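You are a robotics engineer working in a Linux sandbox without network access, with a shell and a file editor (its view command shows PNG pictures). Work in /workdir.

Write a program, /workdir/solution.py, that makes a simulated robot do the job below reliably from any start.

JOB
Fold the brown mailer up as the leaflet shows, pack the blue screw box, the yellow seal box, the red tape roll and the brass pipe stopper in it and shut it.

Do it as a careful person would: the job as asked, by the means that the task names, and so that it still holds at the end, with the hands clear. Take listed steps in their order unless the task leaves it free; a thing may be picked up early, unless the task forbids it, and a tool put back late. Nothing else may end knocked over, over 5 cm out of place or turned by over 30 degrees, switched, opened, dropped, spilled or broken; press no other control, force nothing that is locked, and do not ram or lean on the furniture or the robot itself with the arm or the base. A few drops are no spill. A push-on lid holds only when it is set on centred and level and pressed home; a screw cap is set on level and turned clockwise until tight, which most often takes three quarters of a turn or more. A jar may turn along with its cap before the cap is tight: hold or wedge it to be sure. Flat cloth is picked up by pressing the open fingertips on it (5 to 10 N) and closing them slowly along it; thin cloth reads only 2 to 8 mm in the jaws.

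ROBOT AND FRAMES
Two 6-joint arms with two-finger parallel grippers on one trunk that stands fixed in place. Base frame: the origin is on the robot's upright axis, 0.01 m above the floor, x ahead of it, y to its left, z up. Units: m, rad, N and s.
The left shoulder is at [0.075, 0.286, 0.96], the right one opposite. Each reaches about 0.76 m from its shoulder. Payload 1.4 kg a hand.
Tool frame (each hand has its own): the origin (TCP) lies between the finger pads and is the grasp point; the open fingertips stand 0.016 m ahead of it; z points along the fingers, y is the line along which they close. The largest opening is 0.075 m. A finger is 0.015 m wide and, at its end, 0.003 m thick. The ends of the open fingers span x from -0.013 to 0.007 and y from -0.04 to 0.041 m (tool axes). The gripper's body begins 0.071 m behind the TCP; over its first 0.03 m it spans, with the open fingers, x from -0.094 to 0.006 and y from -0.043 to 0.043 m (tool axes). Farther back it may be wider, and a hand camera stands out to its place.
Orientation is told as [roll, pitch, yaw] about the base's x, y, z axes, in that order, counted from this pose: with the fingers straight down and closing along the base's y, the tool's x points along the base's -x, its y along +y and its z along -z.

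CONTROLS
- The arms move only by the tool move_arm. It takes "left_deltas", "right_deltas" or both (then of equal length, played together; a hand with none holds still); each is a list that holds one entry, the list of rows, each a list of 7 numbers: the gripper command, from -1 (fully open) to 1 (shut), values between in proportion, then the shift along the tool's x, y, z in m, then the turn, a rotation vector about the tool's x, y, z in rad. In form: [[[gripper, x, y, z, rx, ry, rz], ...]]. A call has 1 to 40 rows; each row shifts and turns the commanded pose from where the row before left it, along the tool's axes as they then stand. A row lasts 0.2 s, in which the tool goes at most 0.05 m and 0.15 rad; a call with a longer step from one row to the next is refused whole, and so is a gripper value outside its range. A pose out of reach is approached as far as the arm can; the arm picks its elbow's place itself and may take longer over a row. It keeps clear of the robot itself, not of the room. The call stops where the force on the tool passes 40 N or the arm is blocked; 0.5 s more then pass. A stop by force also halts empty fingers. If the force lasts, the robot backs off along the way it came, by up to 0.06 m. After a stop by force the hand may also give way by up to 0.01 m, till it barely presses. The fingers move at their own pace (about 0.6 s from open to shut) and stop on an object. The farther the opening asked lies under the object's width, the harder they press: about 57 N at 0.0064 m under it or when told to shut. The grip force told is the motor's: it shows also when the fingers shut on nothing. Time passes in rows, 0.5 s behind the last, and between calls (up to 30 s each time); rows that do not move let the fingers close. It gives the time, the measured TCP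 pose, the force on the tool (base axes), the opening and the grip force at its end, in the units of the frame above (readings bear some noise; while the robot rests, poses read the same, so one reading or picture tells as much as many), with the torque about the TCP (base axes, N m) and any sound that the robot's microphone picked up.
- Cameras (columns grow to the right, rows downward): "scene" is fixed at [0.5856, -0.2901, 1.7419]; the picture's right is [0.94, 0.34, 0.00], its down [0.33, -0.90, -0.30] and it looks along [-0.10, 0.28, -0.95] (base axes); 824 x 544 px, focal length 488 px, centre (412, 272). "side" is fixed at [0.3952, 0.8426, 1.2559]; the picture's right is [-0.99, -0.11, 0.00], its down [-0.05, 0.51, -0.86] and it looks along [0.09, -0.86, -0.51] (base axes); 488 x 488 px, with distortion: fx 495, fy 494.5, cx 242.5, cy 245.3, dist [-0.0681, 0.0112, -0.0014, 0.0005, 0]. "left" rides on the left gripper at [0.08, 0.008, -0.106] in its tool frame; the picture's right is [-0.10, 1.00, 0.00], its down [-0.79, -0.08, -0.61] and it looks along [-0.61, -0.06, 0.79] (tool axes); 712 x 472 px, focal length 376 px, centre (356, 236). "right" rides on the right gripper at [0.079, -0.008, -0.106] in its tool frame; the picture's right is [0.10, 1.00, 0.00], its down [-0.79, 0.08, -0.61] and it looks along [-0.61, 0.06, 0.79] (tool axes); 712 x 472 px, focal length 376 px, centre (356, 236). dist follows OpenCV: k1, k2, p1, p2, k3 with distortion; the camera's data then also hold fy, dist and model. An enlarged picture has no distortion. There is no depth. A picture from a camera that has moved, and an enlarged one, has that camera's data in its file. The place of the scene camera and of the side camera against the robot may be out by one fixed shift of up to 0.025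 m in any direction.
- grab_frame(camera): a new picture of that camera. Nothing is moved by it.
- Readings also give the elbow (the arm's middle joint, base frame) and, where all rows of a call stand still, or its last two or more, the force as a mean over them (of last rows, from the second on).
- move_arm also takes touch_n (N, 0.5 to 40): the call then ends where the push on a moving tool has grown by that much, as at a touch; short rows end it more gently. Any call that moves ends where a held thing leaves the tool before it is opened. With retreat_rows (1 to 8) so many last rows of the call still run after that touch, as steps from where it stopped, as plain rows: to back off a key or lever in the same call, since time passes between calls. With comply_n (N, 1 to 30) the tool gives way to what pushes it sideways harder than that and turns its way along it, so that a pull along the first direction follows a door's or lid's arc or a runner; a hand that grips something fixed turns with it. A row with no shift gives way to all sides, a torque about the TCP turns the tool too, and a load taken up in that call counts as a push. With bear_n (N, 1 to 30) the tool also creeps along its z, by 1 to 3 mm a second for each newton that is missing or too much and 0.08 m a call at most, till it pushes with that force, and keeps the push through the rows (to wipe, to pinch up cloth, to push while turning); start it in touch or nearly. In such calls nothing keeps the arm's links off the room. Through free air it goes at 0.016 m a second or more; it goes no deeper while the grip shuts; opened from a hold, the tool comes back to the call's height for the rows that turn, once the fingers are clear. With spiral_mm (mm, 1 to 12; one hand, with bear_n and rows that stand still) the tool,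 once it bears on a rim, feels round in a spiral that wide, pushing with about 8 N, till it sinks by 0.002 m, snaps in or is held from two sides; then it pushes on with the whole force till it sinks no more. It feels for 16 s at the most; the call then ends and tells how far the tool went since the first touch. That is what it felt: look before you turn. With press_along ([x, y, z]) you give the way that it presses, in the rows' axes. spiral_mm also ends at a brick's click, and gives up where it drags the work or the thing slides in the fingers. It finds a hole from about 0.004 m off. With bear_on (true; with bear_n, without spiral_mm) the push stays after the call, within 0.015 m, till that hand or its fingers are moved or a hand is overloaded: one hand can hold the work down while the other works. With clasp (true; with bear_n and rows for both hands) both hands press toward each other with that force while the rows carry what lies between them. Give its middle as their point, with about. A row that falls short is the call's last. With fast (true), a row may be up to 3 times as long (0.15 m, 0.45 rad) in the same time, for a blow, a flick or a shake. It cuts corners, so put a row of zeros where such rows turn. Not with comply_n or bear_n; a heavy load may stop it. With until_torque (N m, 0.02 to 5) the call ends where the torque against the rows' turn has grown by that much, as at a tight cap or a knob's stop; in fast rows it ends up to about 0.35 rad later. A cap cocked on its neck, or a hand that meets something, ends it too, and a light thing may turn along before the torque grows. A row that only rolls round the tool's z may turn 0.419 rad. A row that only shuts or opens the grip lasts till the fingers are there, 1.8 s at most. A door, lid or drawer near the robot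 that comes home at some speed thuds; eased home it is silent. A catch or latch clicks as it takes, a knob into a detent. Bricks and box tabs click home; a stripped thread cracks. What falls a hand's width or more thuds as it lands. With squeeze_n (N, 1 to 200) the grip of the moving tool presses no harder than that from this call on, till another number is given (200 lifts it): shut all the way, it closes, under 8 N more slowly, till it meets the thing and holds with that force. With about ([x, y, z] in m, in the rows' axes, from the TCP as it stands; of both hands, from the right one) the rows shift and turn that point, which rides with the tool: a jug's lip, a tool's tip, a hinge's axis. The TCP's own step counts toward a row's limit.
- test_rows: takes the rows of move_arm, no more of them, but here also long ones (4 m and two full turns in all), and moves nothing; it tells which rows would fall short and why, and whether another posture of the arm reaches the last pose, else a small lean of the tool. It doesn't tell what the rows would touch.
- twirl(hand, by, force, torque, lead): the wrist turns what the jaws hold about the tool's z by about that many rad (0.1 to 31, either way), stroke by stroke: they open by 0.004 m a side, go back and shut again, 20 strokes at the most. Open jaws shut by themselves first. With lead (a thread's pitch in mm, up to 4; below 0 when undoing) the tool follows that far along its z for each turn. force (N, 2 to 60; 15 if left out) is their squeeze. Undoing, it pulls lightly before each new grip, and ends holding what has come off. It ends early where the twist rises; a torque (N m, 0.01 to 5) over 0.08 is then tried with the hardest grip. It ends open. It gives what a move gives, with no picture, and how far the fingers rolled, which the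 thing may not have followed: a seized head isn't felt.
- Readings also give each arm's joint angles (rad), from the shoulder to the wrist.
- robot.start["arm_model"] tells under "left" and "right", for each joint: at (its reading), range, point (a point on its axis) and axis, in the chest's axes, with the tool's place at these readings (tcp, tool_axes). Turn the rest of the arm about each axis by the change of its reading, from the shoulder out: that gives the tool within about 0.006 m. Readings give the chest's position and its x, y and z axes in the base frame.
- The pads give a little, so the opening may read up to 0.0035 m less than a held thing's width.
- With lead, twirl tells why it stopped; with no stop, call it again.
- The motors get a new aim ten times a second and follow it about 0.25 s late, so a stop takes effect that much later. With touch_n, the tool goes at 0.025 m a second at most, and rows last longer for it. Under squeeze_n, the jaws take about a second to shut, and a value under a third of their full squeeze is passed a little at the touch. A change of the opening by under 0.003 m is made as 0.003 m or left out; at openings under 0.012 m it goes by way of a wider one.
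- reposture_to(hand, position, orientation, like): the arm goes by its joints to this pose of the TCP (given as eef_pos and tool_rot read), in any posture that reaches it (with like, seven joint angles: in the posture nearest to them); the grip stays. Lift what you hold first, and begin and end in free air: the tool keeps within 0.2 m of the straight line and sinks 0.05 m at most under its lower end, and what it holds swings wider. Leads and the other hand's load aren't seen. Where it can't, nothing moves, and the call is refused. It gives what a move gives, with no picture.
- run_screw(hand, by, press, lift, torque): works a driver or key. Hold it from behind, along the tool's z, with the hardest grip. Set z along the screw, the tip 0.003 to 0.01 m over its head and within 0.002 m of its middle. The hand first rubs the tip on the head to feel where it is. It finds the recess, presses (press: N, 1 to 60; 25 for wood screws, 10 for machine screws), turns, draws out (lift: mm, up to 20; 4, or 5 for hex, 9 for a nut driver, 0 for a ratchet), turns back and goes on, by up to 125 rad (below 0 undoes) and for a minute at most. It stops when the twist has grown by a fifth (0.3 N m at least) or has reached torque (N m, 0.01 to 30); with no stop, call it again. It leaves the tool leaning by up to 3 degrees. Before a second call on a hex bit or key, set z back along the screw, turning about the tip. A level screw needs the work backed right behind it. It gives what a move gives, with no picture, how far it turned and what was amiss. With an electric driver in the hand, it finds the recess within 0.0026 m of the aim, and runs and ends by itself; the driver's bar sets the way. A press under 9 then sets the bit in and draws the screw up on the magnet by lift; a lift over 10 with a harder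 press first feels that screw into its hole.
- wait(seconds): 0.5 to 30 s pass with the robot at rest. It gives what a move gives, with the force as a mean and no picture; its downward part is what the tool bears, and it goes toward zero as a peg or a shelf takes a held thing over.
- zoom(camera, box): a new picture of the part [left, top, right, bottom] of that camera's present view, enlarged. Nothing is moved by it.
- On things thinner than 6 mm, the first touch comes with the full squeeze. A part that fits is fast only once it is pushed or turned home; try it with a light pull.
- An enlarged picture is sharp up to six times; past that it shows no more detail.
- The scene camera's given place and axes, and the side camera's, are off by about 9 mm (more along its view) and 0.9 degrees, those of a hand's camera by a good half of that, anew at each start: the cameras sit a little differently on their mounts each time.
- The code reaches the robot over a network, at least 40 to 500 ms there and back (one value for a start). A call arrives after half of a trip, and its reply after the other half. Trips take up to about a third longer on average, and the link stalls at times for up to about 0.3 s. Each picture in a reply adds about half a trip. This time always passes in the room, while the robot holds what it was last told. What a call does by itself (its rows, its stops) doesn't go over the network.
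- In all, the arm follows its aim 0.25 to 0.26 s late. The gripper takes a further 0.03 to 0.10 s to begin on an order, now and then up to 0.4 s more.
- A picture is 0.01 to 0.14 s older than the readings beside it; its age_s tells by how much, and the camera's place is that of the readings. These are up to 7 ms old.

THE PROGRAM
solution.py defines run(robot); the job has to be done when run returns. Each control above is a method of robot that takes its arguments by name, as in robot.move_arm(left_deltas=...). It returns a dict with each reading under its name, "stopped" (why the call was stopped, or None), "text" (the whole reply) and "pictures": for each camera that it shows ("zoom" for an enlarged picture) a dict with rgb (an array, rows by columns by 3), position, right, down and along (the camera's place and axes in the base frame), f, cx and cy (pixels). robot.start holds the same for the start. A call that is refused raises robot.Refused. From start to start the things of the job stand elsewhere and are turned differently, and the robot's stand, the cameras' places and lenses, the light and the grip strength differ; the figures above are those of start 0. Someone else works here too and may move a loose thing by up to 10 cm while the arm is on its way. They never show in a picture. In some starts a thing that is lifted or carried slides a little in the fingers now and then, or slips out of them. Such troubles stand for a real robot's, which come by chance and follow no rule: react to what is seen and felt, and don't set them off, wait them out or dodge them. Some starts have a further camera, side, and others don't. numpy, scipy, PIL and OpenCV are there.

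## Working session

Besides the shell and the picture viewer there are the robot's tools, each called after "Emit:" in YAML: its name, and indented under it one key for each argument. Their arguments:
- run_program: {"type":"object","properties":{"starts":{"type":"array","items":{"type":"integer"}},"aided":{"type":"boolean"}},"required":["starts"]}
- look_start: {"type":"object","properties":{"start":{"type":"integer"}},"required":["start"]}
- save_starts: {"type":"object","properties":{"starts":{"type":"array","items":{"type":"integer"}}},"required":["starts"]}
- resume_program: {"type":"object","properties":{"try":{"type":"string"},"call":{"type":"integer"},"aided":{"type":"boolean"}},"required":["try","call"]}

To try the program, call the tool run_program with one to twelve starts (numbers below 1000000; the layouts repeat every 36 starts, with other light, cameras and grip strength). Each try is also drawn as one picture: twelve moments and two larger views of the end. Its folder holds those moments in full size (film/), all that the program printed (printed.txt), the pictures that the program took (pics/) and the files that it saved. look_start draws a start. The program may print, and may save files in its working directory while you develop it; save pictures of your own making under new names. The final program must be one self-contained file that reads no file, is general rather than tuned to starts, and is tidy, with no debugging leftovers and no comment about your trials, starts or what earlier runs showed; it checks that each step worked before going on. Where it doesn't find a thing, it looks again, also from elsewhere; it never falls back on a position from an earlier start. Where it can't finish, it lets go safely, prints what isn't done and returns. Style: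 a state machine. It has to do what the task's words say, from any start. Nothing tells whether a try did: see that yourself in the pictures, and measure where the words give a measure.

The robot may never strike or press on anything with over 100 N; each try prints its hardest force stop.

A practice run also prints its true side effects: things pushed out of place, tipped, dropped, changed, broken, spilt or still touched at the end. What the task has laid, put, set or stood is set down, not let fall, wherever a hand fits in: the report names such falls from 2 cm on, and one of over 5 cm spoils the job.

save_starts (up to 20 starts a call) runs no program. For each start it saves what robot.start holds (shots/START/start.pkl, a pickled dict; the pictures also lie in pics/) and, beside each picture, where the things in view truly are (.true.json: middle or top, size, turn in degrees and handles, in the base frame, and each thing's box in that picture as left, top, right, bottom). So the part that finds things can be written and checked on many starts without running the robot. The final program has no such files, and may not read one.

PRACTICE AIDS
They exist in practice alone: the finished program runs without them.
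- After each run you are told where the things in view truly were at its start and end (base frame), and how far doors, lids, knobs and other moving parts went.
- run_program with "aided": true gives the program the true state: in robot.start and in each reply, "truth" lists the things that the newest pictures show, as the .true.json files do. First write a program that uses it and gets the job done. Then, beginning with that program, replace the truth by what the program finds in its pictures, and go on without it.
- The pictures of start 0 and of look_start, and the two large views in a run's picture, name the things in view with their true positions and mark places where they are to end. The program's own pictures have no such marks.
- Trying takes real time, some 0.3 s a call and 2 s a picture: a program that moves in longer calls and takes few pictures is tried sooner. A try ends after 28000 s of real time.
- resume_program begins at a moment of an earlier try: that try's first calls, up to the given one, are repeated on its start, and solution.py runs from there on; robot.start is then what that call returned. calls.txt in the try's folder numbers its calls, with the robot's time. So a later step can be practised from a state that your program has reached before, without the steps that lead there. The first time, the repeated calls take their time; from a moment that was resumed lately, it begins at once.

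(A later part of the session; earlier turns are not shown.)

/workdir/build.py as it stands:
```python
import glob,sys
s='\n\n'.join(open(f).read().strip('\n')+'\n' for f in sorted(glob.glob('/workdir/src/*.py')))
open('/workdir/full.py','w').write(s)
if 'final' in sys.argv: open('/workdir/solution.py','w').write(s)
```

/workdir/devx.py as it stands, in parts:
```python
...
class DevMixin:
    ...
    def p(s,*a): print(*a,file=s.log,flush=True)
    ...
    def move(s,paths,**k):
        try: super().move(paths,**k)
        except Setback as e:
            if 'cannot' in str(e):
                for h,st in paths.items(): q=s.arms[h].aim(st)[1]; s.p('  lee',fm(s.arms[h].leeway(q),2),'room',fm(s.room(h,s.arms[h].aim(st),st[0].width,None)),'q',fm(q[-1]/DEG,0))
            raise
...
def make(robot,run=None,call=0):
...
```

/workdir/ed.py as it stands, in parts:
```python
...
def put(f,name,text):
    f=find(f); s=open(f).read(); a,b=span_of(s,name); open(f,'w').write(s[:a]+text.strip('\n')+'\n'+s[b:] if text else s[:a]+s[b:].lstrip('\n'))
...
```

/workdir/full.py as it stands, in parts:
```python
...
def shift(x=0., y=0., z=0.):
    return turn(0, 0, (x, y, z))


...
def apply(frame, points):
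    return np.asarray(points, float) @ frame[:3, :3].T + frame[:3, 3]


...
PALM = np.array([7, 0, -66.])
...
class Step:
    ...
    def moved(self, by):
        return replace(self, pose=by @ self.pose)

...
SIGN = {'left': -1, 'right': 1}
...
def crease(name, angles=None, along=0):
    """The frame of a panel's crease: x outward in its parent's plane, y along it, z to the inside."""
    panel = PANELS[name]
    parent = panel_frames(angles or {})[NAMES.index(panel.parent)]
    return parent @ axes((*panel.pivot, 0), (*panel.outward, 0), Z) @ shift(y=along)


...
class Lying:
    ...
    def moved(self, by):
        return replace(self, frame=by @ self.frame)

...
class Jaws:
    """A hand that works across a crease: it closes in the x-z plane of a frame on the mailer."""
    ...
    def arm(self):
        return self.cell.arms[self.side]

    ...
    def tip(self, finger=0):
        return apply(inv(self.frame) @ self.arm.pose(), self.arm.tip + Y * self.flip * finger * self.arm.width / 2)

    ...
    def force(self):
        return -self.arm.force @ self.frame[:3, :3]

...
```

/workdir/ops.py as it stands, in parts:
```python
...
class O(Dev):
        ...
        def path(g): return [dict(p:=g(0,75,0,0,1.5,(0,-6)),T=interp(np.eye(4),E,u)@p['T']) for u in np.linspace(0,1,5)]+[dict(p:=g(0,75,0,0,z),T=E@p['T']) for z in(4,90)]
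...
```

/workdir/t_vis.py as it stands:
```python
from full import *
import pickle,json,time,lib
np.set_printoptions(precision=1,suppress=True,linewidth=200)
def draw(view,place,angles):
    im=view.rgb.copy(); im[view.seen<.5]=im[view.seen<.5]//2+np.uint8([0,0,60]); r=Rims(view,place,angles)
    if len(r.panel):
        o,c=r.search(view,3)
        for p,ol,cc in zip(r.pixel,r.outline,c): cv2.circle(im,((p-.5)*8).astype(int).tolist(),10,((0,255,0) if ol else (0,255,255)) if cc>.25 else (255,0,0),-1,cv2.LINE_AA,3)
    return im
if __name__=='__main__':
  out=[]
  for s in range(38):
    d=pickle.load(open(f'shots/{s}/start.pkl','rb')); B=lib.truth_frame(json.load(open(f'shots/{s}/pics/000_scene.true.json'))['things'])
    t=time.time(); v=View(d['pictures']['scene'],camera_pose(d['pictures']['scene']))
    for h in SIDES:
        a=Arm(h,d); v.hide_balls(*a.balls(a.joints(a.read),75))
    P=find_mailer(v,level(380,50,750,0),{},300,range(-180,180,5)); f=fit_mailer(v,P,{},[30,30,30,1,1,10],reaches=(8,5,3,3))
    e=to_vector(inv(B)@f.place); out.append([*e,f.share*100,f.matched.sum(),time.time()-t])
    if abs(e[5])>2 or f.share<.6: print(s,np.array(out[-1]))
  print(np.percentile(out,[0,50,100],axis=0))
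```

```bash
cd /workdir && cat src/90_job.py src/80_packing.py
```

```text
# ---------------------------------------------------------------- the job

# x, y and heading of the mailer about which the arms reach each part of the work best
FLAT_WORK, WALL_WORK, WING_WORK, LID_WORK = (385, 110, -50), (425, 100, -84), (400, 0, -90), (380, 20, -100)
RAISED = 17     # from this angle on a finger fits under a flap
TRIES = 4


class Job(Packer):
    """The states of the job: each one does what is still missing of its part and gives the next state."""

    home = None     # where the tray stood

    def find_blank(self):
        self.survey(3)
        self.map_table()
        return self.centre_blank

    def centre_blank(self):
        self.station = FLAT_WORK
        self.locate()
        self.bring()
        return self.calibrate_arms

    def calibrate_arms(self):
        self.survey(len(GAUGING))
        for side in SIDES:
            self.feel_tips(side)
        self.search(TRAY)
        return self.lift_edges

    def stand(self, name, least, *bent_to):
        """Raises a flap of the flat blank until it stays at the least angle or more."""
        for _ in range(5):
            if self.angles.get(name, 0) >= least:
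                return
            self.locate()
            if self.angles.get(name, 0) < RAISED:
                self.lift(name)
            else:
                self.bend(name, *bent_to)
        raise Setback(f'the {name} does not stay up')

    def lift_edges(self):
        for name in ('left inner wall', 'right inner wall', 'left back ear', 'right back ear', 'front wall'):
            self.stand(name, RAISED)
        return self.stand_back_ears

    def stand_back_ears(self):
        for side in SIDES:
            self.stand(f'{side} back ear', 85, 128, 158)
        return self.stand_front_wall

    def stand_front_wall(self):
        self.stand('front wall', 83, 149, 149)
        self.angles.update({f'{side} front ear': -14 for side in SIDES})      # the table has bent them back
        return self.crease_back_wall

    def crease_back_wall(self):
        self.locate()
        self.crease_back()
        self.locate({'back wall': range(0, 60, 2)})
        if self.angles['back wall'] < 30:
            raise Setback('the back wall does not stay up')
        return self.turn_front_ears

    def turn_front_ears(self):
        self.station = WALL_WORK
        self.bring()
        for side in SIDES:
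            name = f'{side} front ear'
            if self.angles[name] < 85 or self.angles['front wall'] < 82:
                self.locate()
                self.swing_ear(side)
            if self.angles[name] < 85:
                raise Setback(f'the {name} does not stay in')
        self.locate({'front wall': range(68, 93, 4)})
        if self.angles['front wall'] < 82:
            raise Setback('the front wall leans out')
        return self.lock_right_wall

    def lock_wall(self, rolling, *raising):
        for jaws in raising:
            self.raise_side(jaws)
        self.roll(rolling)
        self.release(other(rolling.side), 40)
        self.release(rolling.side, 30)

    def lock_right_wall(self):
        self.locate({'back wall': range(0, 60, 2)})
        self.lock_wall(*self.hold_back())
        return self.lock_left_wall

    def lock_left_wall(self):
        self.locate()
        self.lock_wall(*self.hold_wall())
        return self.bring_tray

    def bring_tray(self):
        self.locate()
        for name in (TRAY, *GOODS):
            self.search(name)
        if TRAY in self.things:
            self.home = self.things[TRAY].frame if self.home is None else self.home
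            self.fetch_tray()
        return self.pack_goods

    def pack_goods(self):
        for name in GOODS:
            if name not in self.packed:
                self.locate()
                if not self.search(name):
                    raise Setback(f'the {name} is not to be seen')
                self.pack(name)
        return self.return_tray

    def return_tray(self):
        if self.home is not None and self.search(TRAY) and norm((self.things[TRAY].frame - self.home)[:2, 3]) > 15:
            frame = self.things[TRAY].frame
            self.draw_tray(level(*self.home[:3, 3], heading(frame) + (heading(self.home) - heading(frame) + 90) % 180 - 90))
        return self.fold_right_wing

    def fold_right_wing(self):
        self.station = WING_WORK
        self.locate()
        self.free_wing(self.fold_wing('right', False))
        self.release('left', 40)
        return self.shut_box

    def shut_box(self):
        self.station = LID_WORK
        self.locate()
        clamp = self.fold_wing('left', True)
        self.release('right', 40)
        self.shut_lid(clamp)
        self.locate({'lid': range(40, 96, 3)})
        if self.angles['lid'] < 86:
            raise Setback('the lid does not stay shut')

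    def let_go(self):
        """Frees both hands and parks them, as far as that goes."""
        for side, arm in self.arms.items():
            arm.load = 0
            if abs(arm.joints(arm.read) - PARKED).max() > .15:
                with suppress(Setback, self.robot.Refused):
                    self.release(side, min(OPEN, max(40, arm.width + 10)))
        for side in SIDES * 2:
            with suppress(Setback, self.robot.Refused):
                self.park(side)

    def work(self, state):
        """Runs the states; one that meets with a setback is begun again."""
        tries = 0
        while state:
            try:
                self.p('==', self.n, state.__name__)
                state, tries = state(), 0
            except (Setback, self.robot.Refused) as setback:
                print(f'Setback in {state.__name__}: {setback}')
                self.p('!!', self.n, setback); self.failed()
                self.let_go()
                tries += 1
                if tries == TRIES:
                    print('Not done:', state.__name__.replace('_', ' '), 'and all that follows it.')
                    return
        print('The mailer is folded, packed and shut.')


def run(robot):
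    job = Job(robot)
    job.work(job.find_blank)
# ---------------------------------------------------------------- packing

STOWAGE = np.array([(-66, -46), (66, 51)])      # the part of the base that the wings and the tuck leave free
FAR = 565       # up to here from its shoulder, a hand takes a thing however it is turned
GENTLY = 15


class Packer(Folder):
    """Takes the goods from the tray into the box."""

    def extent(self, jaws, thing):
        """The size of a thing between these jaws, across them and upward."""
        return thing.size if thing.rounding else abs((inv(jaws.frame) @ thing.frame)[:3, :3]) @ thing.size

    def taking(self, jaws, thing):
        """The steps that look at a thing, straddle it and lift it."""
        width, low = min(OPEN, self.extent(jaws, thing)[0] + 22), max(2, thing.size[2] / 2 - 8)
        return [jaws(0, width, 0, 0, low + 10).back(70, OPEN), jaws(0, width, 0, 0, low + 25), jaws(0, width, 0, 0, low),
                jaws(0, width, 0, 0, low + 45), jaws(0, width, 0, 0, low + 45).back(50, width)]

    def setting(self, side, size, rounding, lean):
        """Where in the box a thing goes, as far in a back corner as there is room, and the steps that set it there."""
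        thing = Lying(shift(z=FACE), size, rounding)
        points = np.r_[thing.outline(), thing.outline() / 2, list(product((-size[0] / 2 - 6, size[0] / 2 + 6), (-10, 0, 10), [0]))]
        xs, ys = np.linspace(STOWAGE[0] + size[:2] / 2, STOWAGE[1] - size[:2] / 2, 21).T
        spots = np.array(list(product(xs, ys, [0])))
        gaps = np.min([packed.beside(spots[:, None] + points[::3]).min(1) for packed in self.packed.values()], 0, initial=8)
        x, y, _ = spots[np.argmax(100 * gaps + abs(spots[:, 0]) + 1.1 * spots[:, 1])]
        jaws = Jaws(self, side, shift(x, y, FACE), -1, np.interp(y, (-24, 33), (15, 45)))    # between front wall and lid
        tilt = np.sign(x) * np.interp(abs(x) + size[0] / 2, (48, 66), (0, 11))                # away from the side wall
        low = max(2, size[2] / 2 - 8) + dot(size[:2], abs(sin(np.array([tilt, jaws.pitch - lean])))) / 2 - 2
        return (thing.moved(shift(x, y)), abs(jaws.pitch - lean),
                [jaws(tilt, size[0] + 10, 0, 0, z, y=back) for z, back in ((105, -20), (80, 0), (low + 12, 0), (low, 0))])

    def picker(self, name):
        """The hand and bearing that take a thing and set it into the box most comfortably and most nearly level."""
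        thing, self.handled, rated = self.things[name], name, []
        for side, arm in self.arms.items():
            outward = heading(axes(X, thing.frame[:3, 3] - arm.shoulder, Z)) - heading(thing.frame)
            yaws = outward + np.arange(0, 360, 30) if thing.rounding else range(0, 360, 90)
            for jaws in self.options([inv(self.place) @ thing.frame @ turn(2, yaw * DEG) for yaw in yaws],
                                     lambda jaws: self.taking(jaws, thing), [side], (14, 22, 30, 38), [-1], first=ENDS)[:6]:
                askew = 0
                if jaws.ease >= 0:
                    _, askew, steps = self.setting(side, self.extent(jaws, thing), thing.rounding, jaws.pitch)
                    jaws.ease = min(jaws.ease, self.ease(side, steps), (24 - askew) / 50)
                rated.append((min(jaws.ease, EASY + .02) - askew / 1000, jaws))
        self.handled = None
        return max(rated, key=lambda pair: pair[0])[1]

    def with_tray_at(self, place):
        """The loose things as they lie once the tray has been drawn to this place."""
        tray = self.things[TRAY]
        return {name: thing.moved(place @ inv(tray.frame)) if tray.beside(thing.frame[:3, 3]) < 0 else thing
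                for name, thing in self.things.items()}

    def tray_hand(self, goal):
        """The best hand, and its steps, to draw the tray to the goal by its rim."""
        tray, things = self.things[TRAY], self.things
        frames = [tray.frame @ turn(2, k * np.pi / 2) @ shift(tray.size[k % 2] / 2 - 1.5, part * tray.size[1 - k % 2])
                  for k, part in product(range(4), (-.35, 0, .35))]
        frames = [inv(self.place) @ frame for frame in frames
                  if all(thing.beside(frame[:3, 3]) > 20 for thing in things.values() if thing is not tray)]
        self.things = {}
        jaws, path = self.towing(frames, tray.frame, goal, (90, 8, 24), False)
        self.things = things
        return jaws, path

    def draw_tray(self, goal):
        jaws, path = self.tray_hand(goal)
        self.p('tray', fm(self.things[TRAY].frame[:2,3],0), '->', fm(goal[:2,3],0), jaws.side, jaws.pitch, fm(jaws.ease,2))
        if jaws.ease < 0:
            raise Setback('no hand can draw the tray')
        self.draw(jaws, path, 25)
        self.things = self.with_tray_at(goal)
        if not self.search(TRAY) or norm(self.things[TRAY].frame[:2, 3] - goal[:2, 3]) > 20:
            raise Setback('the tray did not come along')

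    def fetch_tray(self):
        """Draws the tray near enough for the goods on it to be taken, and moves the box out of the way of that."""
        def gap(place):
            points = apply(place @ inv(tray.frame), tray.outline())
            return min(20 - outside(self.table, points).max(),
                       np.inf if self.leaflet is None else outside(self.leaflet, points).min() - 40)

        def near(place):
            return any(all(norm((self.with_tray_at(place)[name].frame[:3, 3] - arm.shoulder)[:2]) < FAR for name in goods)
                       for arm in self.arms.values())

        def rate():
            low = apply(self.place, self.rims())
            ease = min(tray.moved(between(tray.frame, goal, part) @ inv(tray.frame)).beside(low).min()
                       for part in np.linspace(0, 1, 5)) / 100 - .1
            self.things = self.with_tray_at(goal)
            for name in goods:
                ease = ease if ease < 0 else min(ease, self.picker(name).ease)
            self.things = things
            return ease if ease < 0 or near(tray.frame) else min(ease, self.tray_hand(goal)[0].ease)
        things, tray = self.things, self.things[TRAY]
        goods = [name for name in GOODS if name in things and tray.beside(things[name].frame[:3, 3]) < 0]
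        for goal in islice(free_places(tray.frame, tray.frame, gap, fits=near), 8):
            if rate() > TIGHT or self.bring(rate, TIGHT):
                if norm(goal[:2, 3] - tray.frame[:2, 3]) > 1:
                    self.draw_tray(goal)
                return
        raise Setback('there is no place for the tray within reach')

    def pack(self, name):
        """Takes a thing, after a last look at it by the hand's camera, and sets it down in the box."""
        jaws = self.within_reach(lambda: self.picker(name))
        side, arm, before = jaws.side, jaws.arm, self.things[name]
        self.park(other(side))
        self.travel(side, self.taking(jaws, before)[0])
        thing = self.spot(name, side)
        if thing is None or norm(thing.frame[:3, 3] - before.frame[:3, 3]) > 20:
            raise Setback(f'the {name} is not where it was')
        turned = 0 if thing.rounding else (heading(thing.frame) - heading(jaws.frame) + 45) % 90 - 45
        jaws.local = inv(self.place) @ level(*thing.frame[:3, 3], heading(jaws.frame) + turned)
        size, path = self.extent(jaws, thing), self.taking(jaws, thing)
        jaws.move(path[1:3] + path[2:3])
        jaws.move([replace(path[2], width=0)], squeeze=GENTLY)
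        self.p('grip', name, side, jaws.pitch, fm(size[:2],0), fm(arm.width), 'd', fm(thing.frame[:3, 3] - before.frame[:3, 3],0))
        jaws.expect(size[0], 7)
        jaws.move([replace(step, width=0) for step in path[3:]], squeeze=GENTLY)
        jaws.expect(size[0], 7)
        packed, _, path = self.setting(side, size, thing.rounding, jaws.pitch)
        arm.load = norm(size[:2]) / 2
        self.travel(side, replace(path[0], width=0), GENTLY)
        jaws.expect(size[0], 7)
        jaws.move([replace(step, width=0) for step in path[1:]], pace=10, squeeze=GENTLY)
        self.see('set', cam=side)
        jaws.expect(size[0], 7)
        arm.load = 0
        jaws.move(path[-1:] * 3 + path[::-1])
        self.packed[name] = packed
        del self.things[name]

    def spot(self, name, side):
        return find_thing(self.view(side), KINDS[name], self.floor(name))
```

```bash
cd /workdir && cat rs lg devx.py ed.py; sed -n 1,144p src/20_arm.py | sed -n 1,144p
```

```text
#!/bin/sh
# rs RUN CALL STATE [maxfails] [last] [extra code]
cat > /workdir/solution.py <<F
import sys; sys.path.insert(0,'/workdir')
from devx import *
def run(robot):
    c=make(robot,'$1',$2); ${6:-pass}
    go(c,'$3',${4:-1},'$5')
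F
cd /workdir; python3 build.py
#!/bin/sh
# lg [cols] [n runs] [tail lines]
for d in $(ls -d /workdir/runs/* | tail -${2:-1}); do echo "#### $(basename $d)"; cat $d/log.txt | grep -v "travel err" | sed -E 's/np.float64//g' | cut -c1-${1:-200} | tail -${3:-999}; done
import sys,os,copy,pickle,json
sys.path.insert(0,'/workdir')
import full
from full import *
import lib
from t_vis import draw
def short(n): return {'tuck':'tf','left wing':'llw','right wing':'rlw'}.get(n) or ''.join(w[0] for w in n.split())
fm=lambda v,n=1:' '.join(f'{x:.{n}f}' for x in np.ravel(v))
class DevMixin:
    def setup(s,call=0,st=None):
        s.log=open('log.txt','w'); s.n=call; s.st=st or {}; s.npic=0; s.truth={}; s.dry=False; s.verbose=0
    def p(s,*a): print(*a,file=s.log,flush=True)
    def save(s):
        s.st[s.n]=pickle.dumps({k:v for k,v in s.__dict__.items() if k not in('robot','log','st','n','npic','lastview','truth','heard','dry')}); pickle.dump(s.st,open('st.pkl','wb'))
    def call(s,name,**a):
        if name!='move_arm': s.save()
        r=super().call(name,**a); s.n+=1; s.t=r.get('t')
        if name in('zoom','grab_frame'): s.truth={t['name'].replace('brown mailer ',''):t for t in r.get('truth',[])}
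        for k,v in r.items():
            if name not in('zoom','grab_frame') and not k.startswith(('left','right','chest','truth','pictures','text','stopped','arm_model','stops')) and k!='t': s.p(f'  c{s.n}',k,v)
        if r.get('stopped'): s.p(f'  c{s.n} STOP',r['stopped'][:110])
        for l in r['text'].split('\n'):
            if any(w in l.lower() for w in ('out of reach',)): s.p(f'  c{s.n} !!',l[:170])
        s.save(); return r
    def view(s,camera,box=None):
        s.lastview=v=super().view(camera,box); return v
    def shot(s,v,place=None,angles=None):
        cv2.imwrite(f'v{s.npic}.png',draw(v,s.place if place is None else place,s.angles if angles is None else angles)[...,::-1]); cv2.imwrite(f'r{s.npic}.png',v.rgb[...,::-1])
        pickle.dump(dict(pose=v.pose,focal=v.focal,centre=v.centre,seen=np.packbits(v.seen>.5),place=s.place,angles=s.angles,truth=s.truth),open(f'r{s.npic}.pkl','wb')); s.npic+=1
    def true_angles(s): return ' '.join(f"{''.join(w[0] for w in k.split())}{t['now']:.0f}" for k,t in sorted(s.truth.items()) if abs(t.get('now',0))>1.5 and (abs(t.get('now',0)-90)>1.6 or 'lid' in k or 'tuck' in k))
    def match(s,view,free=None,**k):
        f=super().match(view,free,**k); s.shot(view,f.place,f.angles)
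        s.p(f'V{s.npic-1} c{s.n} {f.share:.2f}/{f.matched.sum():.0f} d',fm(to_vector(inv(s.place)@f.place)[[0,1,2,5]],0),*[f'{short(n)}={f.angles.get(n,0):.0f}/{f.matched[NAMES.index(n)]}' for n in free or()],'|',s.true_angles()); return f
    def see(s,note='',P=(0,0,30),r=150,cam='scene'):
        if cam=='side':
            c=s.robot.start['pictures']['side']; uv,z=lib.project(c,apply(s.place,P)); k=r*c['f']/z; uv=np.clip(uv,k,c['rgb'].shape[1::-1]-k*np.ones(2)); v=s.view('side',[*uv-k,*uv+k]); v.seen[:]=1
        else: v=s.overhead(apply(s.place,P),r) if cam=='scene' else s.view(cam)
        if cam=='scene' and 'front wall' not in s.truth:
            t=s.truth; s.overhead(apply(s.place,(0,0,30)),45); s.truth={**t,**s.truth}
        s.shot(v); s.p(f'S{s.npic-1} c{s.n}',note,s.true_angles(),s.true_place())
    def true_place(s):
        t=s.truth.get('brown mailer')
        return '@'+fm(apply(inv(s.place),np.array(t['centre'])*1000),0)+f" y{t['yaw']-heading(s.place):.0f} t{t['tilt']}" if t else ''
    def watch(s,side,P,eye):
        a=s.arms[side]; P,eye=apply(s.place,P),apply(s.place,eye)
        st=max((Step(axes(eye,X,P-eye)@turn(2,r*DEG)@turn(0,-12*DEG)@inv(a.mount),OPEN) for r in range(0,360,15)),key=lambda t:s.ease(side,[t]))
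        s.p('watch',fm(s.ease(side,[st]),2)); s.travel(side,st)
    def choose(s,*a,**k):
        j=super().choose(*a,**k); s.p('choose',j.side,j.flip,j.pitch,fm(j.local[:3,3],0),f'ease {j.ease:.2f}',*[f'| {k.flip} {k.pitch} {fm(k.local[:2,3],0)}' for k in j.partners]); return j
    def choose_pair(s,*a,**k):
        j0=super().choose_pair(*a,**k); s.p('pair',*[f'{j.side} {j.flip} {j.pitch} {fm(j.local[:2,3],0)} e{j.ease:.2f} |' for j in (j0,j0.holder)]); return j0
    def send(s,orders,pace,*a):
        s.save(); super().send(orders,pace,*a)
        for h in orders:
            e=to_vector(inv(s.arms[h].order)@s.arms[h].read)
            if pace>40 and (norm(e[:3])>4 or norm(e[3:])>1.2): s.p(f'  c{s.n} travel err',fm(e))
    def move(s,paths,**k):
        try: super().move(paths,**k)
        except Setback as e:
            if 'cannot' in str(e):
                for h,st in paths.items(): q=s.arms[h].aim(st)[1]; s.p('  lee',fm(s.arms[h].leeway(q),2),'room',fm(s.room(h,s.arms[h].aim(st),st[0].width,None)),'q',fm(q[-1]/DEG,0))
            raise
    def tell(s,j,note=''):
        a=j.arm; s.p(f' c{s.n} {note} in',fm(j.tip(-1)),'out',fm(j.tip(1)[::2]),f'a{j.tilt():.1f} w{a.width:.1f} F',fm(a.force@j.frame[:3,:3],0))
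class DevCell(DevMixin,Job): pass
def rundir(run):
    import glob
    if run=='-': return sorted(glob.glob('/workdir/runs/*'))[-1]
    n,_,k=str(run).partition('/'); return glob.glob(f'/workdir/runs/{int(n):03d}_start{k or "*"}')[0]
class Shim:
    def __init__(s,robot,start): s._r=robot; s.start=start
    def __getattr__(s,k): return getattr(s._r,k)
def make(robot,run=None,call=0):
    if run is None:
        c=DevCell(robot); c.setup(); pickle.dump({k:v for k,v in robot.start.items()},open('start.pkl','wb')); return c
    import glob,shutil
    d=rundir(run); shutil.copy(d+'/start.pkl','start.pkl')
    c=DevCell(Shim(robot,pickle.load(open('start.pkl','rb')))); st={k:v for k,v in pickle.load(open(d+'/st.pkl','rb')).items() if k<=call}
    c.__dict__.update(pickle.loads(st[call])); c.setup(call,st)
    if hasattr(type(robot),'dry'): robot.attach(c); c.dry=True
    return c

_move=Jaws.move
def _told(j,steps,**k):
    import inspect
    f=inspect.stack()[1]
    try: _move(j,steps,**k)
    finally:
        if getattr(j.cell,'verbose',1) and (not j.cell.dry or 'v' in sys.argv): j.cell.tell(j,f.function)
Jaws.move=_told

def why(c,side,steps,beside=None):
    a=c.arms[side]; q,o=a.aim(steps); b=np.r_[q,o]; wd=max(s.width for s in steps); out=[]
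    for qq,s in zip(q,steps):
        ce,r=a.balls(qq,s.width); fr=c.place@panel_frames({**c.angles,**s.angles})
        d=box_distance((ce-fr[:,None,:3,3])@fr[:,:3,:3],*BOUNDS)-r; d=np.r_[d,[ce[:,2]-c.place[2,3]-r]]; d[:,:BLADES]=99
        i,k=np.unravel_index(d.argmin(),d.shape); out.append((d.min(),f'{d.min():.0f}:{short((NAMES+["T"])[i])}/{k}'))
    return f'lee {a.leeway(b).min():.2f} trunk {c.room(side,(q,o),wd,None):.0f} oth {c.room(side,(q,o),wd,beside):.0f} card {min(out)[1]}@{np.argmin([o[0] for o in out])} q {fm(q[[0,-1],1:]/DEG,0)}'

def _do(c,f,*a): c.p('==',c.n,f.__name__,*[x for x in a if isinstance(x,str)]); return f(*a)
DevMixin.do=_do
np.set_printoptions(precision=1,suppress=True)
DevMixin.why=why
full.fm=fm
_opt=Hands.options
def _options(s,frames,steps,*a,**k):
    o=_opt(s,frames,steps,*a,**k)
    if 'o' in sys.argv:
        for j in o[:8]: s.p('   opt',j.side,j.flip,j.pitch,fm(j.local[:3,3],0),why(s,j.side,steps(j),k.get('beside')))
    return o
DevCell.options=_options

class Halt(Exception): pass
def _failed(c):
    import traceback
    c.p('   at',*[x.name for x in traceback.extract_tb(sys.exc_info()[2])][1:]); c.fails=getattr(c,'fails',0)+1
    c.see('failed',(0,0,30),200)
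    if c.fails>=getattr(c,'maxfails',99): raise Halt
DevMixin.failed=_failed
def go(c,state,maxfails=1,last=None):
    c.fails=0; c.maxfails=maxfails
    if last: setattr(DevCell,last,lambda c:None)
    try: c.work(getattr(c,state))
    except Halt: pass
import re
def sub(f,a,b,n=1):
    f=find(f); s=open(f).read(); assert s.count(a)>=1,(f,a); assert n==0 or s.count(a)==1,('many',f,a); open(f,'w').write(s.replace(a,b))
def find(f):
    import glob; return glob.glob(f'/workdir/src/{f}*')[0] if f[0].isdigit() else '/workdir/'+f
def span_of(s,name):
    m=re.search(r'^( *)(@\w+\n *)?(def|class) '+name+r'\b.*\n',s,re.M); assert m,name
    e=re.search(r'^ {0,%d}\S'%len(m[1]),s[m.end():],re.M); end=m.end()+e.start() if e else len(s)
    return m.start(),len(s[:end].rstrip('\n'))+1
def put(f,name,text):
    f=find(f); s=open(f).read(); a,b=span_of(s,name); open(f,'w').write(s[:a]+text.strip('\n')+'\n'+s[b:] if text else s[:a]+s[b:].lstrip('\n'))
def get(f,name):
    s=open(find(f)).read(); a,b=span_of(s,name); return s[a:b]
if __name__=='__main__':
    import sys,glob
    for n in sys.argv[1:]:
        for f in sorted(glob.glob('/workdir/src/*.py')):
            try: t=get(f[9:],n)
            except AssertionError: continue
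            print('#',f[13:15]); print(t)
# ---------------------------------------------------------------- arms

SIDES = ('left', 'right')
OPEN = 75
TIP = np.array([0, 0, 17.2])
PALM = np.array([7, 0, -66.])
SERVO = np.array([250, 300, 200, 12.8, 12.8, 10.2])         # N m / rad
FLEX = np.array([.04, .04, .04, .35, .45, .4]) * DEG        # behind the motors, per N m
PLAY = np.array([.1, .1, .15, .2, .2, .2]) * DEG
MASSES = [(1, 1.47, (0, 0, 130)), (2, .98, (120, 0, 55)), (3, .47, (60, 0, 50)),
          (4, .4, (35, 0, 0)), (5, .75, (5, 0, 75))]
TRUNK = [((-200, -432, 790), (166, 432, 882)), ((-140, -40, 0), (5, 40, 2000))]
FINGER = np.array([(1, 1, 12, 3), (3, 3, -4, 4), (-17, 3, -4, 4), (0, 6, -22, 6), (-33, 6, -22, 6),
                   (-2, 8, -40, 8), (-25, 8, -40, 8), (-49, 8, -40, 8), (-5, 11, -58, 11),
                   (-45, 11, -58, 11), (-85, 11, -62, 11), (-3, 13, -76, 12), (-45, 13, -76, 12),
                   (-87, 13, -76, 12)], float)
ENDS, BLADES = 3, 17      # so many of an arm's balls, the first ones, cover its load and fingertips, and its blades
CAMERA = 53             # the number of the ball that covers its camera


@dataclass
class Step:
    """Where the tool shall truly be, and the force that it shall exert with its point `at`."""
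    pose: np.ndarray
    width: float
    force: np.ndarray = field(default_factory=lambda: np.zeros(3))
    at: np.ndarray = field(default_factory=lambda: TIP)
    angles: dict = field(default_factory=dict)      # the folds that have changed by this step
    place: np.ndarray = None                        # where the mailer has been drawn to by then

    def moved(self, by):
        return replace(self, pose=by @ self.pose)

    def back(self, distance, width):
        return replace(self, pose=self.pose @ shift(z=-distance), width=width, force=np.zeros(3))

    def folding(self, angles):
        return replace(self, angles=angles)


def rod(a, b, radius, count):
    return np.c_[np.linspace(a, b, count), np.full(count, radius)]


def carried(frames, point):
    return (frames[..., :3, :3] @ np.asarray(point, float)[..., None])[..., 0] + frames[..., :3, 3]


class Arm:
    """Kinematics, give and calibration of one arm; all of it works on stacks of poses too."""

    def __init__(self, side, start):
        self.side = side
        self.sign = 1 if side == 'left' else -1
        self.shoulder = np.array([60, 300 * self.sign, 960.])
        self.low, self.high = np.delete(start['arm_model'][side]['range'], 2, 0).T
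        self.offset, self.flex, self.tip = np.zeros(6), FLEX, TIP
        self.note(start)
        self.mount = inv(self.read) @ camera_pose(start['pictures'][side])
        self.drawn_mount = self.mount.copy()
        self.order, self.opening, self.squeeze = self.read, self.width, 200
        self.load = 0       # radius of the thing that the hand carries

    def note(self, reply):
        def reading(name):
            return np.array(reply[f'{self.side}_{name}'])
        self.read = shift(*reading('eef_pos') * 1000)
        self.read[:3, :3] = Rotation.from_euler('xyz', reading('tool_rot')).as_matrix() * [-1, 1, -1]
        self.force, self.torque = reading('ft_force'), reading('wrist_torque')
        self.width = float(reading('width')) * 1000

    def links(self, q):
        s, q = self.sign, np.moveaxis(q, -1, 0)
        out = [turn(2, -s * q[0], self.shoulder)]
        for step in (turn(1, q[1], (20, 0, 0)), turn(1, q[2] - np.pi / 2, (0, 0, 264)),
                     turn(1, q[3], (245, 0, 60)), turn(2, s * (q[4] - np.pi / 2), (74, 0, 0)),
                     turn(1, np.pi / 2) @ turn(2, -s * q[5]), shift(44, 0, 166.3)):
            out.append(out[-1] @ step)
        return out

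    def tool(self, q):
        return self.links(q)[-1]

    def joints(self, pose):
        s, x, z = self.sign, pose[..., :3, 0], pose[..., :3, 2]
        wrist = pose[..., :3, 3] - 44 * x - 166.3 * z - self.shoulder
        outward = unit(wrist * [1, 1, 0])
        across = cross(Z, outward)
        lean = np.clip(dot(z, across), -1, 1)
        link = unit(z - lean[..., None] * across)
        under = cross(across, link)
        far, high = dot(wrist - 74 * link, outward) - 20, (wrist - 74 * link)[..., 2]
        upper, fore = 264, np.hypot(245, 60)
        bend = np.arccos(np.clip((far ** 2 + high ** 2 - upper ** 2 - fore ** 2) / (2 * upper * fore), -1, 1))
        second = np.arctan2(far, high) - np.arctan2(fore * np.sin(bend), upper + fore * np.cos(bend))
        third = bend + np.arctan2(60, 245)
        return np.stack([-s * np.arctan2(outward[..., 1], outward[..., 0]), second, third,
                         np.arctan2(-link[..., 2], dot(link, outward)) - second - third + np.pi / 2,
                         np.pi / 2 + s * np.arcsin(lean),
                         -s * np.arctan2(dot(cross(under, x), z), dot(under, x))], -1)

    def leeway(self, q):
        """How far, in rad, the joints are from their stops and the elbow from being stretched."""
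        return np.minimum(np.minimum(q - self.low, self.high - q).min(-1), q[..., 2] - .5)

    def torques(self, links, point, force, torque=(0, 0, 0)):
        s = self.sign
        lines = [(2, -s), (1, 1), (1, 1), (1, 1), (2, s), (2, -s)]
        return np.stack([k * dot(link[..., :3, i], cross(point - link[..., :3, 3], force) / 1000 + torque)
                         for link, (i, k) in zip(links, lines)], -1)

    def sag(self, q, load=0.):
        """What the joints truly stand at beyond their readings."""
        links = self.links(q)
        for k, mass, centre in MASSES:
            load = load + self.torques(links, carried(links[k], centre), -9.81 * mass * Z) * (np.arange(6) <= k)
        return self.offset + self.flex * load + PLAY * np.tanh(load / .2)

    def pose(self, loaded=True):
        """The tool's true pose by the last readings."""
        q = self.joints(self.read)
        load = self.torques(self.links(q), self.read[:3, 3], self.force, self.torque)
        return self.tool(q + self.sag(q, load * loaded))

    def aim(self, steps):
        """For each step the true joint angles, and those that have to be ordered for it."""
        poses = np.array([step.pose for step in steps])
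        q = self.joints(poses)
        load = self.torques(self.links(q), carried(poses, [step.at for step in steps]),
                            -np.array([step.force for step in steps]))
        return q, q - self.sag(q, load) - load / SERVO

    def balls(self, q, width):
        """Centres and radii of balls that cover the arm, from the fingertips up."""
        half = np.r_[FINGER + [0, width / 2, 0, 0],
                     [(x, y, -76, 12) for x in (-3, -30, -60, -87) for y in (10, 32)]]
        hand = np.r_[[(0, 0, 6, self.load)], np.stack([half, half * [1, -1, 1, 1]], 1).reshape(-1, 4),
                     rod((-44, 0, -105), (-44, 0, -170), 30, 4), rod((0, 0, -125), (60, 0, -125), 8, 4),
                     [(89, 0, -118, 24)]]
        parts = [(6, hand), (3, rod((74, 0, 45), (74, 0, 85), 32, 3)), (3, rod((0, 0, 0), (40, 0, 50), 38, 3)),
                 (2, rod((10, 0, 60), (215, 0, 60), 35, 7)), (1, rod((0, 0, 90), (0, 0, 264), 42, 5))]
        links = self.links(q)
        return (np.concatenate([carried(links[k][..., None, :, :], part[:, :3]) for k, part in parts], -2),
                np.concatenate([part[:, 3] for _, part in parts]))
```

```bash
cd /workdir && ./lg 200 1 45
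```

```text
#### 080_start20
== 252 turn_front_ears
bring 421 98 -83 -> 425 100 -84 1.00
V0 c253 0.86/577 d 0 0 -0 0 | fw87 lfe94 liw18
choose right -1 100 90 -58 23 ease 0.29 | 1 -40 -125 5
S1 c262 swung fw88 lfe94 liw18 rbe100 rfe159 @-10 7 -0 y1 t0
V2 c264 0.70/343 d 0 -0 -3 0 rfe=94/12 | fw87 lfe94 liw18 rbe100 rfe94
V3 c268 0.88/588 d -0 0 3 -0 fw=85/69 | fw87 lfe94 liw18
== 268 lock_right_wall
V4 c269 0.88/587 d 0 -0 -0 -0 bw=37/28 | fw87 lfe94 liw18
choose left -1 -43 -90 80 0 ease 0.26 | -1 45 93 30 | -1 30 165 0
V5 c273 0.77/323 d -2 2 -0 1 bw=90/2 | fw87 lbe88 lfe94 liw18 rbe100
S6 c280 raised lfe95 riw10 row82 rwt-3 @-9 6 2 y2 t1
S7 c286 roll lfe94 rbe100 rfe94 riw49 rwt12 @-10 5 0 y2 t0
S8 c289 roll lbe88 lfe94 rbe97 rfe95 riw131 rwt10 @-11 5 -1 y2 t0
S9 c292 roll lbe88 lfe94 riw124 rwt50 @-11 5 -1 y2 t0
S10 c295 land [ -6.3 -63.5  68. ] lbe88 lfe94 riw121 rwt56 @-11 5 -1 y2 t0
  c296 STOP stopped in row 1 (right hand): the held thing left the tool; the commanded pose is now the measured one
  c297 STOP stopped in row 5 (right hand): the held thing left the tool; the commanded pose is now the measured one
  c298 heard click, click
S11 c300 press [ -9.8 -62.6  64.5] lfe95 @-12 5 -1 y3 t0
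== 304 lock_left_wall
V12 c307 0.83/460 d 4 -3 -1 1 | fw88 lfe94 liw18
choose right -1 39 93 10 0 ease 0.22 | 1 -45 -93 30 | 1 -25 -165 0
S13 c316 raised liw12 low80 lwt-2 @-11 10 1 y2 t0
S14 c322 roll lfe94 liw56 lwt14 @-11 10 0 y2 t0
S15 c325 roll liw140 lwt10 @-10 10 0 y2 t0
  c326 STOP stopped in row 7 (left hand): the held thing left the tool; the commanded pose is now the measured one
S16 c329 roll liw122 lwt54 @-11 10 0 y3 t0
  c330 STOP stopped in row 6 (left hand): the held thing left the tool; the commanded pose is now the measured one
S17 c333 land [-2.6 68.  73.3] liw120 lwt59 @-11 12 0 y3 t0
S18 c336 press [-2.9 71.2 69.6] liw109 lwt70 @-11 11 0 y3 t0
S19 c339 press [-3.4 71.3 68.5] liw109 lwt69 @-11 11 0 y3 t0
S20 c342 press [-2.5 71.3 68.2] liw108 lwt69 @-11 11 0 y3 t0
  c343 STOP stopped in row 12 (left hand): the held thing left the tool; the commanded pose is now the measured one
S21 c346 press [-2.4 69.8 67.9] liw105 lwt76 @-11 14 1 y3 t0
!! 346 the tabs did not click home
   at lock_left_wall lock_wall roll
S22 c348 failed liw105 lwt76 @-11 14 1 y3 t0
```

```bash
cd /workdir && cat stt.py v.py | head -40; python3 stt.py 80 294 296 297 298 331 334 337 340 343 344; python3 v.py 80 3 0.6 "[10,11,17,18,20,21]" r
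```

```text
"""python3 stt.py RUN call... : tips, force of both hands in the mailer frame"""
import sys,glob,pickle
from devx import *
st=pickle.load(open(glob.glob(f'runs/{int(sys.argv[1]):03d}_*')[0]+'/st.pkl','rb'))
for n in map(int,sys.argv[2:]):
    d=pickle.loads(st[n]); P=inv(d['place'])
    print(n,*[f"{h[0]}: tip {fm(apply(P@a.pose(),a.tip))} z {fm((P@a.pose())[:3,2],2)} y {fm((P@a.pose())[:3,1],2)} w{a.width:.1f} F {fm(P[:3,:3]@a.force,0)} |" for h,a in d['arms'].items()])
import sys,glob,cv2
from model import sheet
a=sys.argv[1:]
d=sorted(glob.glob('/workdir/runs/*'))[-1] if a[0]=='-' else glob.glob('/workdir/runs/%03d_start%s'%(int(a[0].split('/')[0]),(a[0]+'/*').split('/')[1]))[0]
n=len(glob.glob(d+'/v*.png')); idx=[i%n for i in (eval(a[3],{'n':n}) if len(a)>3 else range(n))]
sheet([cv2.imread(f'{d}/{a[4] if len(a)>4 else "v"}{i}.png')[...,::-1] for i in idx],int(a[1]),float(a[2]),labels=idx)
294 l: tip -89.8 25.7 29.7 z 0.03 0.74 -0.67 y -1.00 0.03 -0.00 w2.1 F 1 0 22 | r: tip 86.4 29.0 15.6 z -0.01 0.71 -0.71 y -1.00 0.00 0.01 w10.8 F -2 2 4 |
296 l: tip -92.9 28.1 30.4 z 0.01 0.75 -0.66 y -1.00 0.02 0.00 w2.1 F -1 2 4 | r: tip 88.3 31.8 16.8 z 0.00 0.72 -0.70 y -1.00 0.01 0.01 w10.6 F 1 -0 2 |
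297 l: tip -90.1 24.6 29.2 z 0.02 0.74 -0.67 y -1.00 0.03 0.00 w2.1 F 0 -0 2 | r: tip 87.8 30.8 16.4 z -0.01 0.72 -0.70 y -1.00 0.01 0.02 w10.1 F 0 0 0 |
298 l: tip -91.9 23.6 26.1 z 0.00 0.74 -0.68 y -1.00 0.01 0.01 w2.1 F -2 -2 28 | r: tip 82.4 30.5 12.8 z -0.01 0.72 -0.70 y -1.00 -0.00 0.01 w9.5 F -1 2 26 |
331 l: tip -91.5 25.7 20.9 z -0.01 0.72 -0.70 y -1.00 -0.01 0.00 w8.3 F -2 -8 24 | r: tip 84.5 12.0 37.3 z -0.03 0.64 -0.77 y -1.00 -0.01 0.02 w8.8 F -1 2 17 |
334 l: tip -90.0 21.2 15.7 z 0.01 0.70 -0.72 y -1.00 -0.00 -0.01 w10.2 F 0 4 25 | r: tip 83.9 11.2 37.3 z -0.02 0.64 -0.77 y -1.00 -0.01 0.02 w8.8 F -1 1 18 |
337 l: tip -89.3 21.1 14.5 z 0.01 0.70 -0.72 y -1.00 0.00 -0.01 w11.1 F 1 6 24 | r: tip 84.3 10.9 36.9 z -0.02 0.64 -0.77 y -1.00 -0.01 0.02 w8.8 F -1 1 17 |
340 l: tip -89.8 20.8 13.9 z 0.01 0.69 -0.72 y -1.00 0.00 -0.01 w11.1 F 1 3 27 | r: tip 85.6 11.7 36.9 z -0.02 0.64 -0.77 y -1.00 -0.01 0.02 w8.8 F -0 1 17 |
343 l: tip -90.4 24.4 16.1 z 0.01 0.71 -0.70 y -1.00 0.00 -0.01 w8.5 F -1 -1 13 | r: tip 88.0 14.7 37.3 z -0.01 0.65 -0.76 y -1.00 -0.01 0.00 w8.8 F 1 -1 1 |
344 l: tip -90.2 23.0 14.4 z 0.01 0.70 -0.71 y -1.00 0.00 -0.01 w8.5 F 1 8 29 | r: tip 86.2 12.1 36.2 z -0.02 0.64 -0.77 y -1.00 -0.01 0.02 w8.8 F -1 4 14 |
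```

View /workdir/pics/m.png

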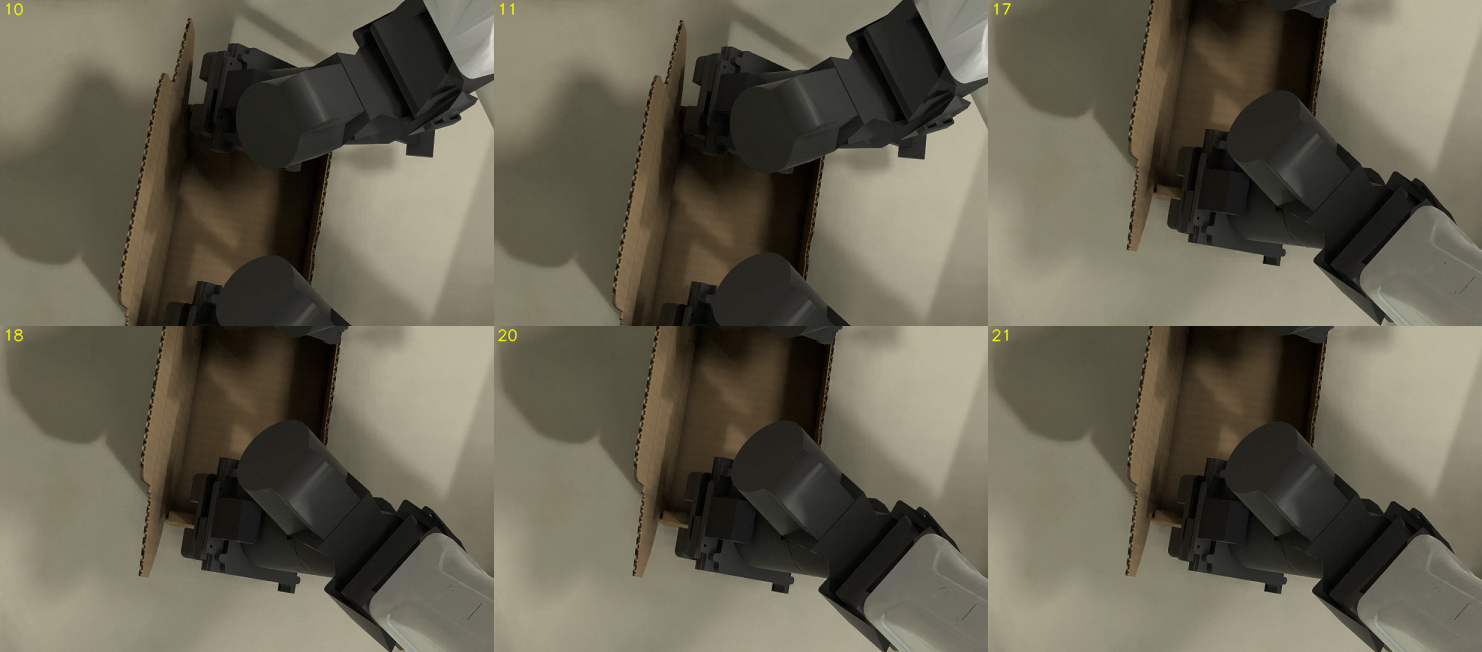

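```bash
cd /workdir && python3 - <<'E'
from ed import *
put('60','palming','''
    def palming(self, width, point, push, inward=0):
        """The step with the edge of the palm pressing down on a point."""
        step = self(0, width, 0, 0, 0, (-inward, -push))
        return replace(step.moved(shift(*apply(self.frame, point) - apply(step.pose, PALM))), at=PALM)
''')
E
cat > solution.py <<'E'
import sys; sys.path.insert(0,'/workdir')
from devx import *
def run(robot):
    c=make(robot,'80',329); side='left'
    jaws=Jaws(c,side,crease(f'{side} outer wall', along=SIGN[side]*30),1,-45)
    see=lambda n:c.see(f'{n} {jaws.palm()} {c.heard}', (SIGN[side] * 60, 0, 30), 130)
    palm = jaws.palm(); c.p(palm)
    jaws.move([jaws.palming(10, (-3.5, palm[1], z), push) for z, push in ((76, 4), (70, 10))], pace=5, spin=3)
    see('land')
    for width in (16,16,20):
        palm=jaws.palm()
        jaws.move([jaws.palming(10, palm, 20)] + [jaws.palming(width, palm, 20)] * 2+[jaws.palming(width, palm - [1, 0, 1], 26, 9)] * 3)
        see('in')
        jaws.move([jaws.palming(9, palm - [1, 0, 1], 26, 4)] * 3)
        see('shut')
        if 'click' in c.heard: break
E
python3 build.py
```

```text
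(no output)
```

Emit:
resume_program:
  try: "080_start20"
  call: 329
  aided: true

```text
start 20: the program ran to its end; ended at 1023 s after 16 calls; force stops 0; side effects: order box right side is still touched; order box right inner is still touched; order box left inner is still touched; order box left roll is still touched; picture: runs/081_start20/film.png
truly, at the start (base frame, m): brown mailer middle [0.323, 0.13, 0.76], turned -52.0 degrees; blue screw box middle [0.643, -0.18, 0.771], turned -55.0 degrees; brown mailer inside top [0.327, 0.133, 0.762], turned -52.0 degrees; yellow seal box middle [0.66, -0.098, 0.771], turned -55.0 degrees; red tape roll middle [0.554, -0.158, 0.771], turned -59.0 degrees; brass pipe stopper middle [0.585, -0.226, 0.773], turned -59.0 degrees; brown mailer front wall middle [0.254, 0.075, 0.76], turned to 0.0 degrees (shut 90.0, open 0.0); brown mailer right front ear middle [0.326, -0.014, 0.76], turned to -0.0 degrees (shut 90.0, open 0.0); brown mailer left front ear middle [0.183, 0.166, 0.76], turned to -0.0 degrees (shut 90.0, open 0.0); brown mailer right outer wall middle [0.401, 0.031, 0.76], turned to -0.0 degrees (shut 90.0, open 0.0); brown mailer right wall top middle [0.424, 0.003, 0.76], turned to 0.0 degrees (shut 90.0, open 0.0); brown mailer left outer wall middle [0.245, 0.229, 0.76], turned to -0.0 degrees (shut 90.0, open 0.0); brown mailer back wall middle [0.393, 0.185, 0.76], turned to -0.0 degrees (shut 90.0, open 0.0); brown mailer right inner wall middle [0.445, -0.025, 0.76], turned to 0.0 degrees (shut 90.0, open 0.0); brown mailer right back ear middle [0.463, 0.094, 0.76], turned to 0.0 degrees (shut 90.0, open 0.0); brown mailer left wall top middle [0.223, 0.257, 0.76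], turned to 0.0 degrees (shut 90.0, open 0.0)
truly, at the end (base frame, m): brown mailer middle [0.43, 0.109, 0.76], turned -78.0 degrees; blue screw box middle [0.643, -0.18, 0.771], turned -55.0 degrees; brown mailer inside top [0.434, 0.109, 0.762], turned -78.0 degrees; yellow seal box middle [0.66, -0.098, 0.771], turned -55.0 degrees; red tape roll middle [0.554, -0.158, 0.771], turned -59.0 degrees; brass pipe stopper middle [0.585, -0.226, 0.773], turned -59.0 degrees; brown mailer left outer wall middle [0.411, 0.2, 0.793], turned to 90.4 degrees (shut 90.0, open 0.0); brown mailer left inner wall middle [0.413, 0.193, 0.793], turned to 90.4 degrees (shut 90.0, open 0.0); brown mailer right wall top middle [0.449, 0.02, 0.825], turned to 90.6 degrees (shut 90.0, open 0.0); brown mailer right inner wall middle [0.448, 0.023, 0.793], turned to 89.8 degrees (shut 90.0, open 0.0); brown mailer right outer wall middle [0.449, 0.017, 0.793], turned to 89.6 degrees (shut 90.0, open 0.0); brown mailer left back ear middle [0.443, 0.203, 0.792], turned to 90.0 degrees (shut 90.0, open 0.0); brown mailer right front ear middle [0.417, 0.014, 0.792], turned to 89.5 degrees (shut 90.0, open 0.0); brown mailer left wall top middle [0.412, 0.196, 0.825], turned to 90.0 degrees (shut 90.0, open 0.0); brown mailer left front ear middle [0.381, 0.19, 0.792], turned to 90.0 degrees (shut 90.0, open 0.0); brown mailer right back ear middle [0.48, 0.027, 0.792], turned to 89.5 degrees (shut 90.0, open 0.0)
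truly, parts that move: brown mailer front wall turns from 90 (shut) to 0 (open) degrees: 0 at the start, 0 to 88.3 on the way, 88.3 at the end; brown mailer right front ear turns from 90 (shut) to 0 (open) degrees: -0 at the start, -10.1 to 159.4 on the way, 89.5 at the end; brown mailer left front ear turns from 90 (shut) to 0 (open) degrees: -0 at the start, -0 to 95.1 on the way, 90 at the end; brown mailer right outer wall turns from 90 (shut) to 0 (open) degrees: -0 at the start, -0 to 90.5 on the way, 89.6 at the end; brown mailer right wall top turns from 90 (shut) to 0 (open) degrees: 0 at the start, -3.1 to 91.6 on the way, 90.6 at the end; brown mailer left outer wall turns from 90 (shut) to 0 (open) degrees: -0 at the start, -0 to 90.5 on the way, 90.4 at the end; brown mailer back wall turns from 90 (shut) to 0 (open) degrees: -0 at the start, -0 to 89.8 on the way, 89.2 at the end; brown mailer right inner wall turns from 90 (shut) to 0 (open) degrees: 0 at the start, 0 to 130.7 on the way, 89.8 at the end
```

```bash
cd /workdir && ./lg 150
```

```text
#### 081_start20
[-0.1 68.8 75.9]
  c330 STOP stopped in row 6 (left hand): the held thing left the tool; the commanded pose is now the measured one
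S0 c333 land [-2.9 68.2 72.5]  liw120 lwt60 @-11 11 0 y3 t0
S1 c336 in [-4.6 72.3 68. ]  lbe92 lfe92 liw105 lwt70 @-11 11 0 y3 t0
S2 c339 shut [-3.3 71.9 67.4]  liw108 lwt69 @-11 11 0 y3 t0
  c340 heard click, click
S3 c342 in [-6.3 71.5 66.3] click, click  @-11 11 0 y3 t0
S4 c345 shut [-3.6 71.8 65.6] click, click  @-11 11 0 y3 t0
```

```bash
cd /workdir && python3 stt.py 81 331 334 337 340 343 | cut -c1-90
```

```text
331 l: tip -91.7 25.8 20.5 z -0.02 0.72 -0.69 y -1.00 -0.01 0.01 w8.3 F -5 -11 25 | r: tip
334 l: tip -87.9 19.8 13.6 z 0.01 0.69 -0.72 y -1.00 0.01 -0.01 w17.1 F -10 0 27 | r: tip 
337 l: tip -89.5 20.5 13.3 z 0.00 0.70 -0.72 y -1.00 -0.00 -0.01 w11.1 F -4 3 26 | r: tip 
340 l: tip -86.7 22.1 13.7 z 0.00 0.71 -0.70 y -1.00 -0.01 -0.01 w16.4 F -7 2 26 | r: tip 
343 l: tip -90.0 22.1 13.4 z -0.01 0.72 -0.70 y -1.00 -0.00 0.01 w9.7 F -4 3 28 | r: tip 8
```

```bash
cd /workdir && python3 - <<'E'
from ed import *
put('60','palming','''
    def palming(self, tilt, width, point, push, inward=0):
        """The step with the edge of the palm pressing down on a point."""
        step = self(tilt, width, 0, 0, 0, (-inward, -push))
        return replace(step.moved(shift(*apply(self.frame, point) - apply(step.pose, PALM))), at=PALM)
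''')
E
cat > solution.py <<'E'
import sys; sys.path.insert(0,'/workdir')
from devx import *
def run(robot):
    c=make(robot,'80',329); side='left'
    jaws=Jaws(c,side,crease(f'{side} outer wall', along=SIGN[side]*30),1,-45)
    see=lambda n:c.see(f'{n} P{jaws.palm()} in{jaws.tip(-1)[0]:.1f} a{jaws.tilt():.1f} w{jaws.arm.width:.1f} F{jaws.force()} {c.heard}', (SIGN[side] * 60, 0, 30), 130)
    palm = jaws.palm(); c.p(palm)
    jaws.move([jaws.palming(0,10, (-3.5, palm[1], z), push) for z, push in ((76, 4), (70, 10))], pace=5, spin=3)
    for tilt,width,push,inw in ((0,10,18,4),(4,16,20,7),(5,16,26,9),(5,16,26,9),(5,16,30,11),(5,16,33,12),(0,9,30,5)):
        palm=jaws.palm()
        jaws.move([jaws.palming(tilt,width, palm, push,inw)]*3)
        see(f'{tilt} {width} {push} {inw}')
        if 'click' in c.heard: break
E
python3 build.py
```

```text
(no output)
```

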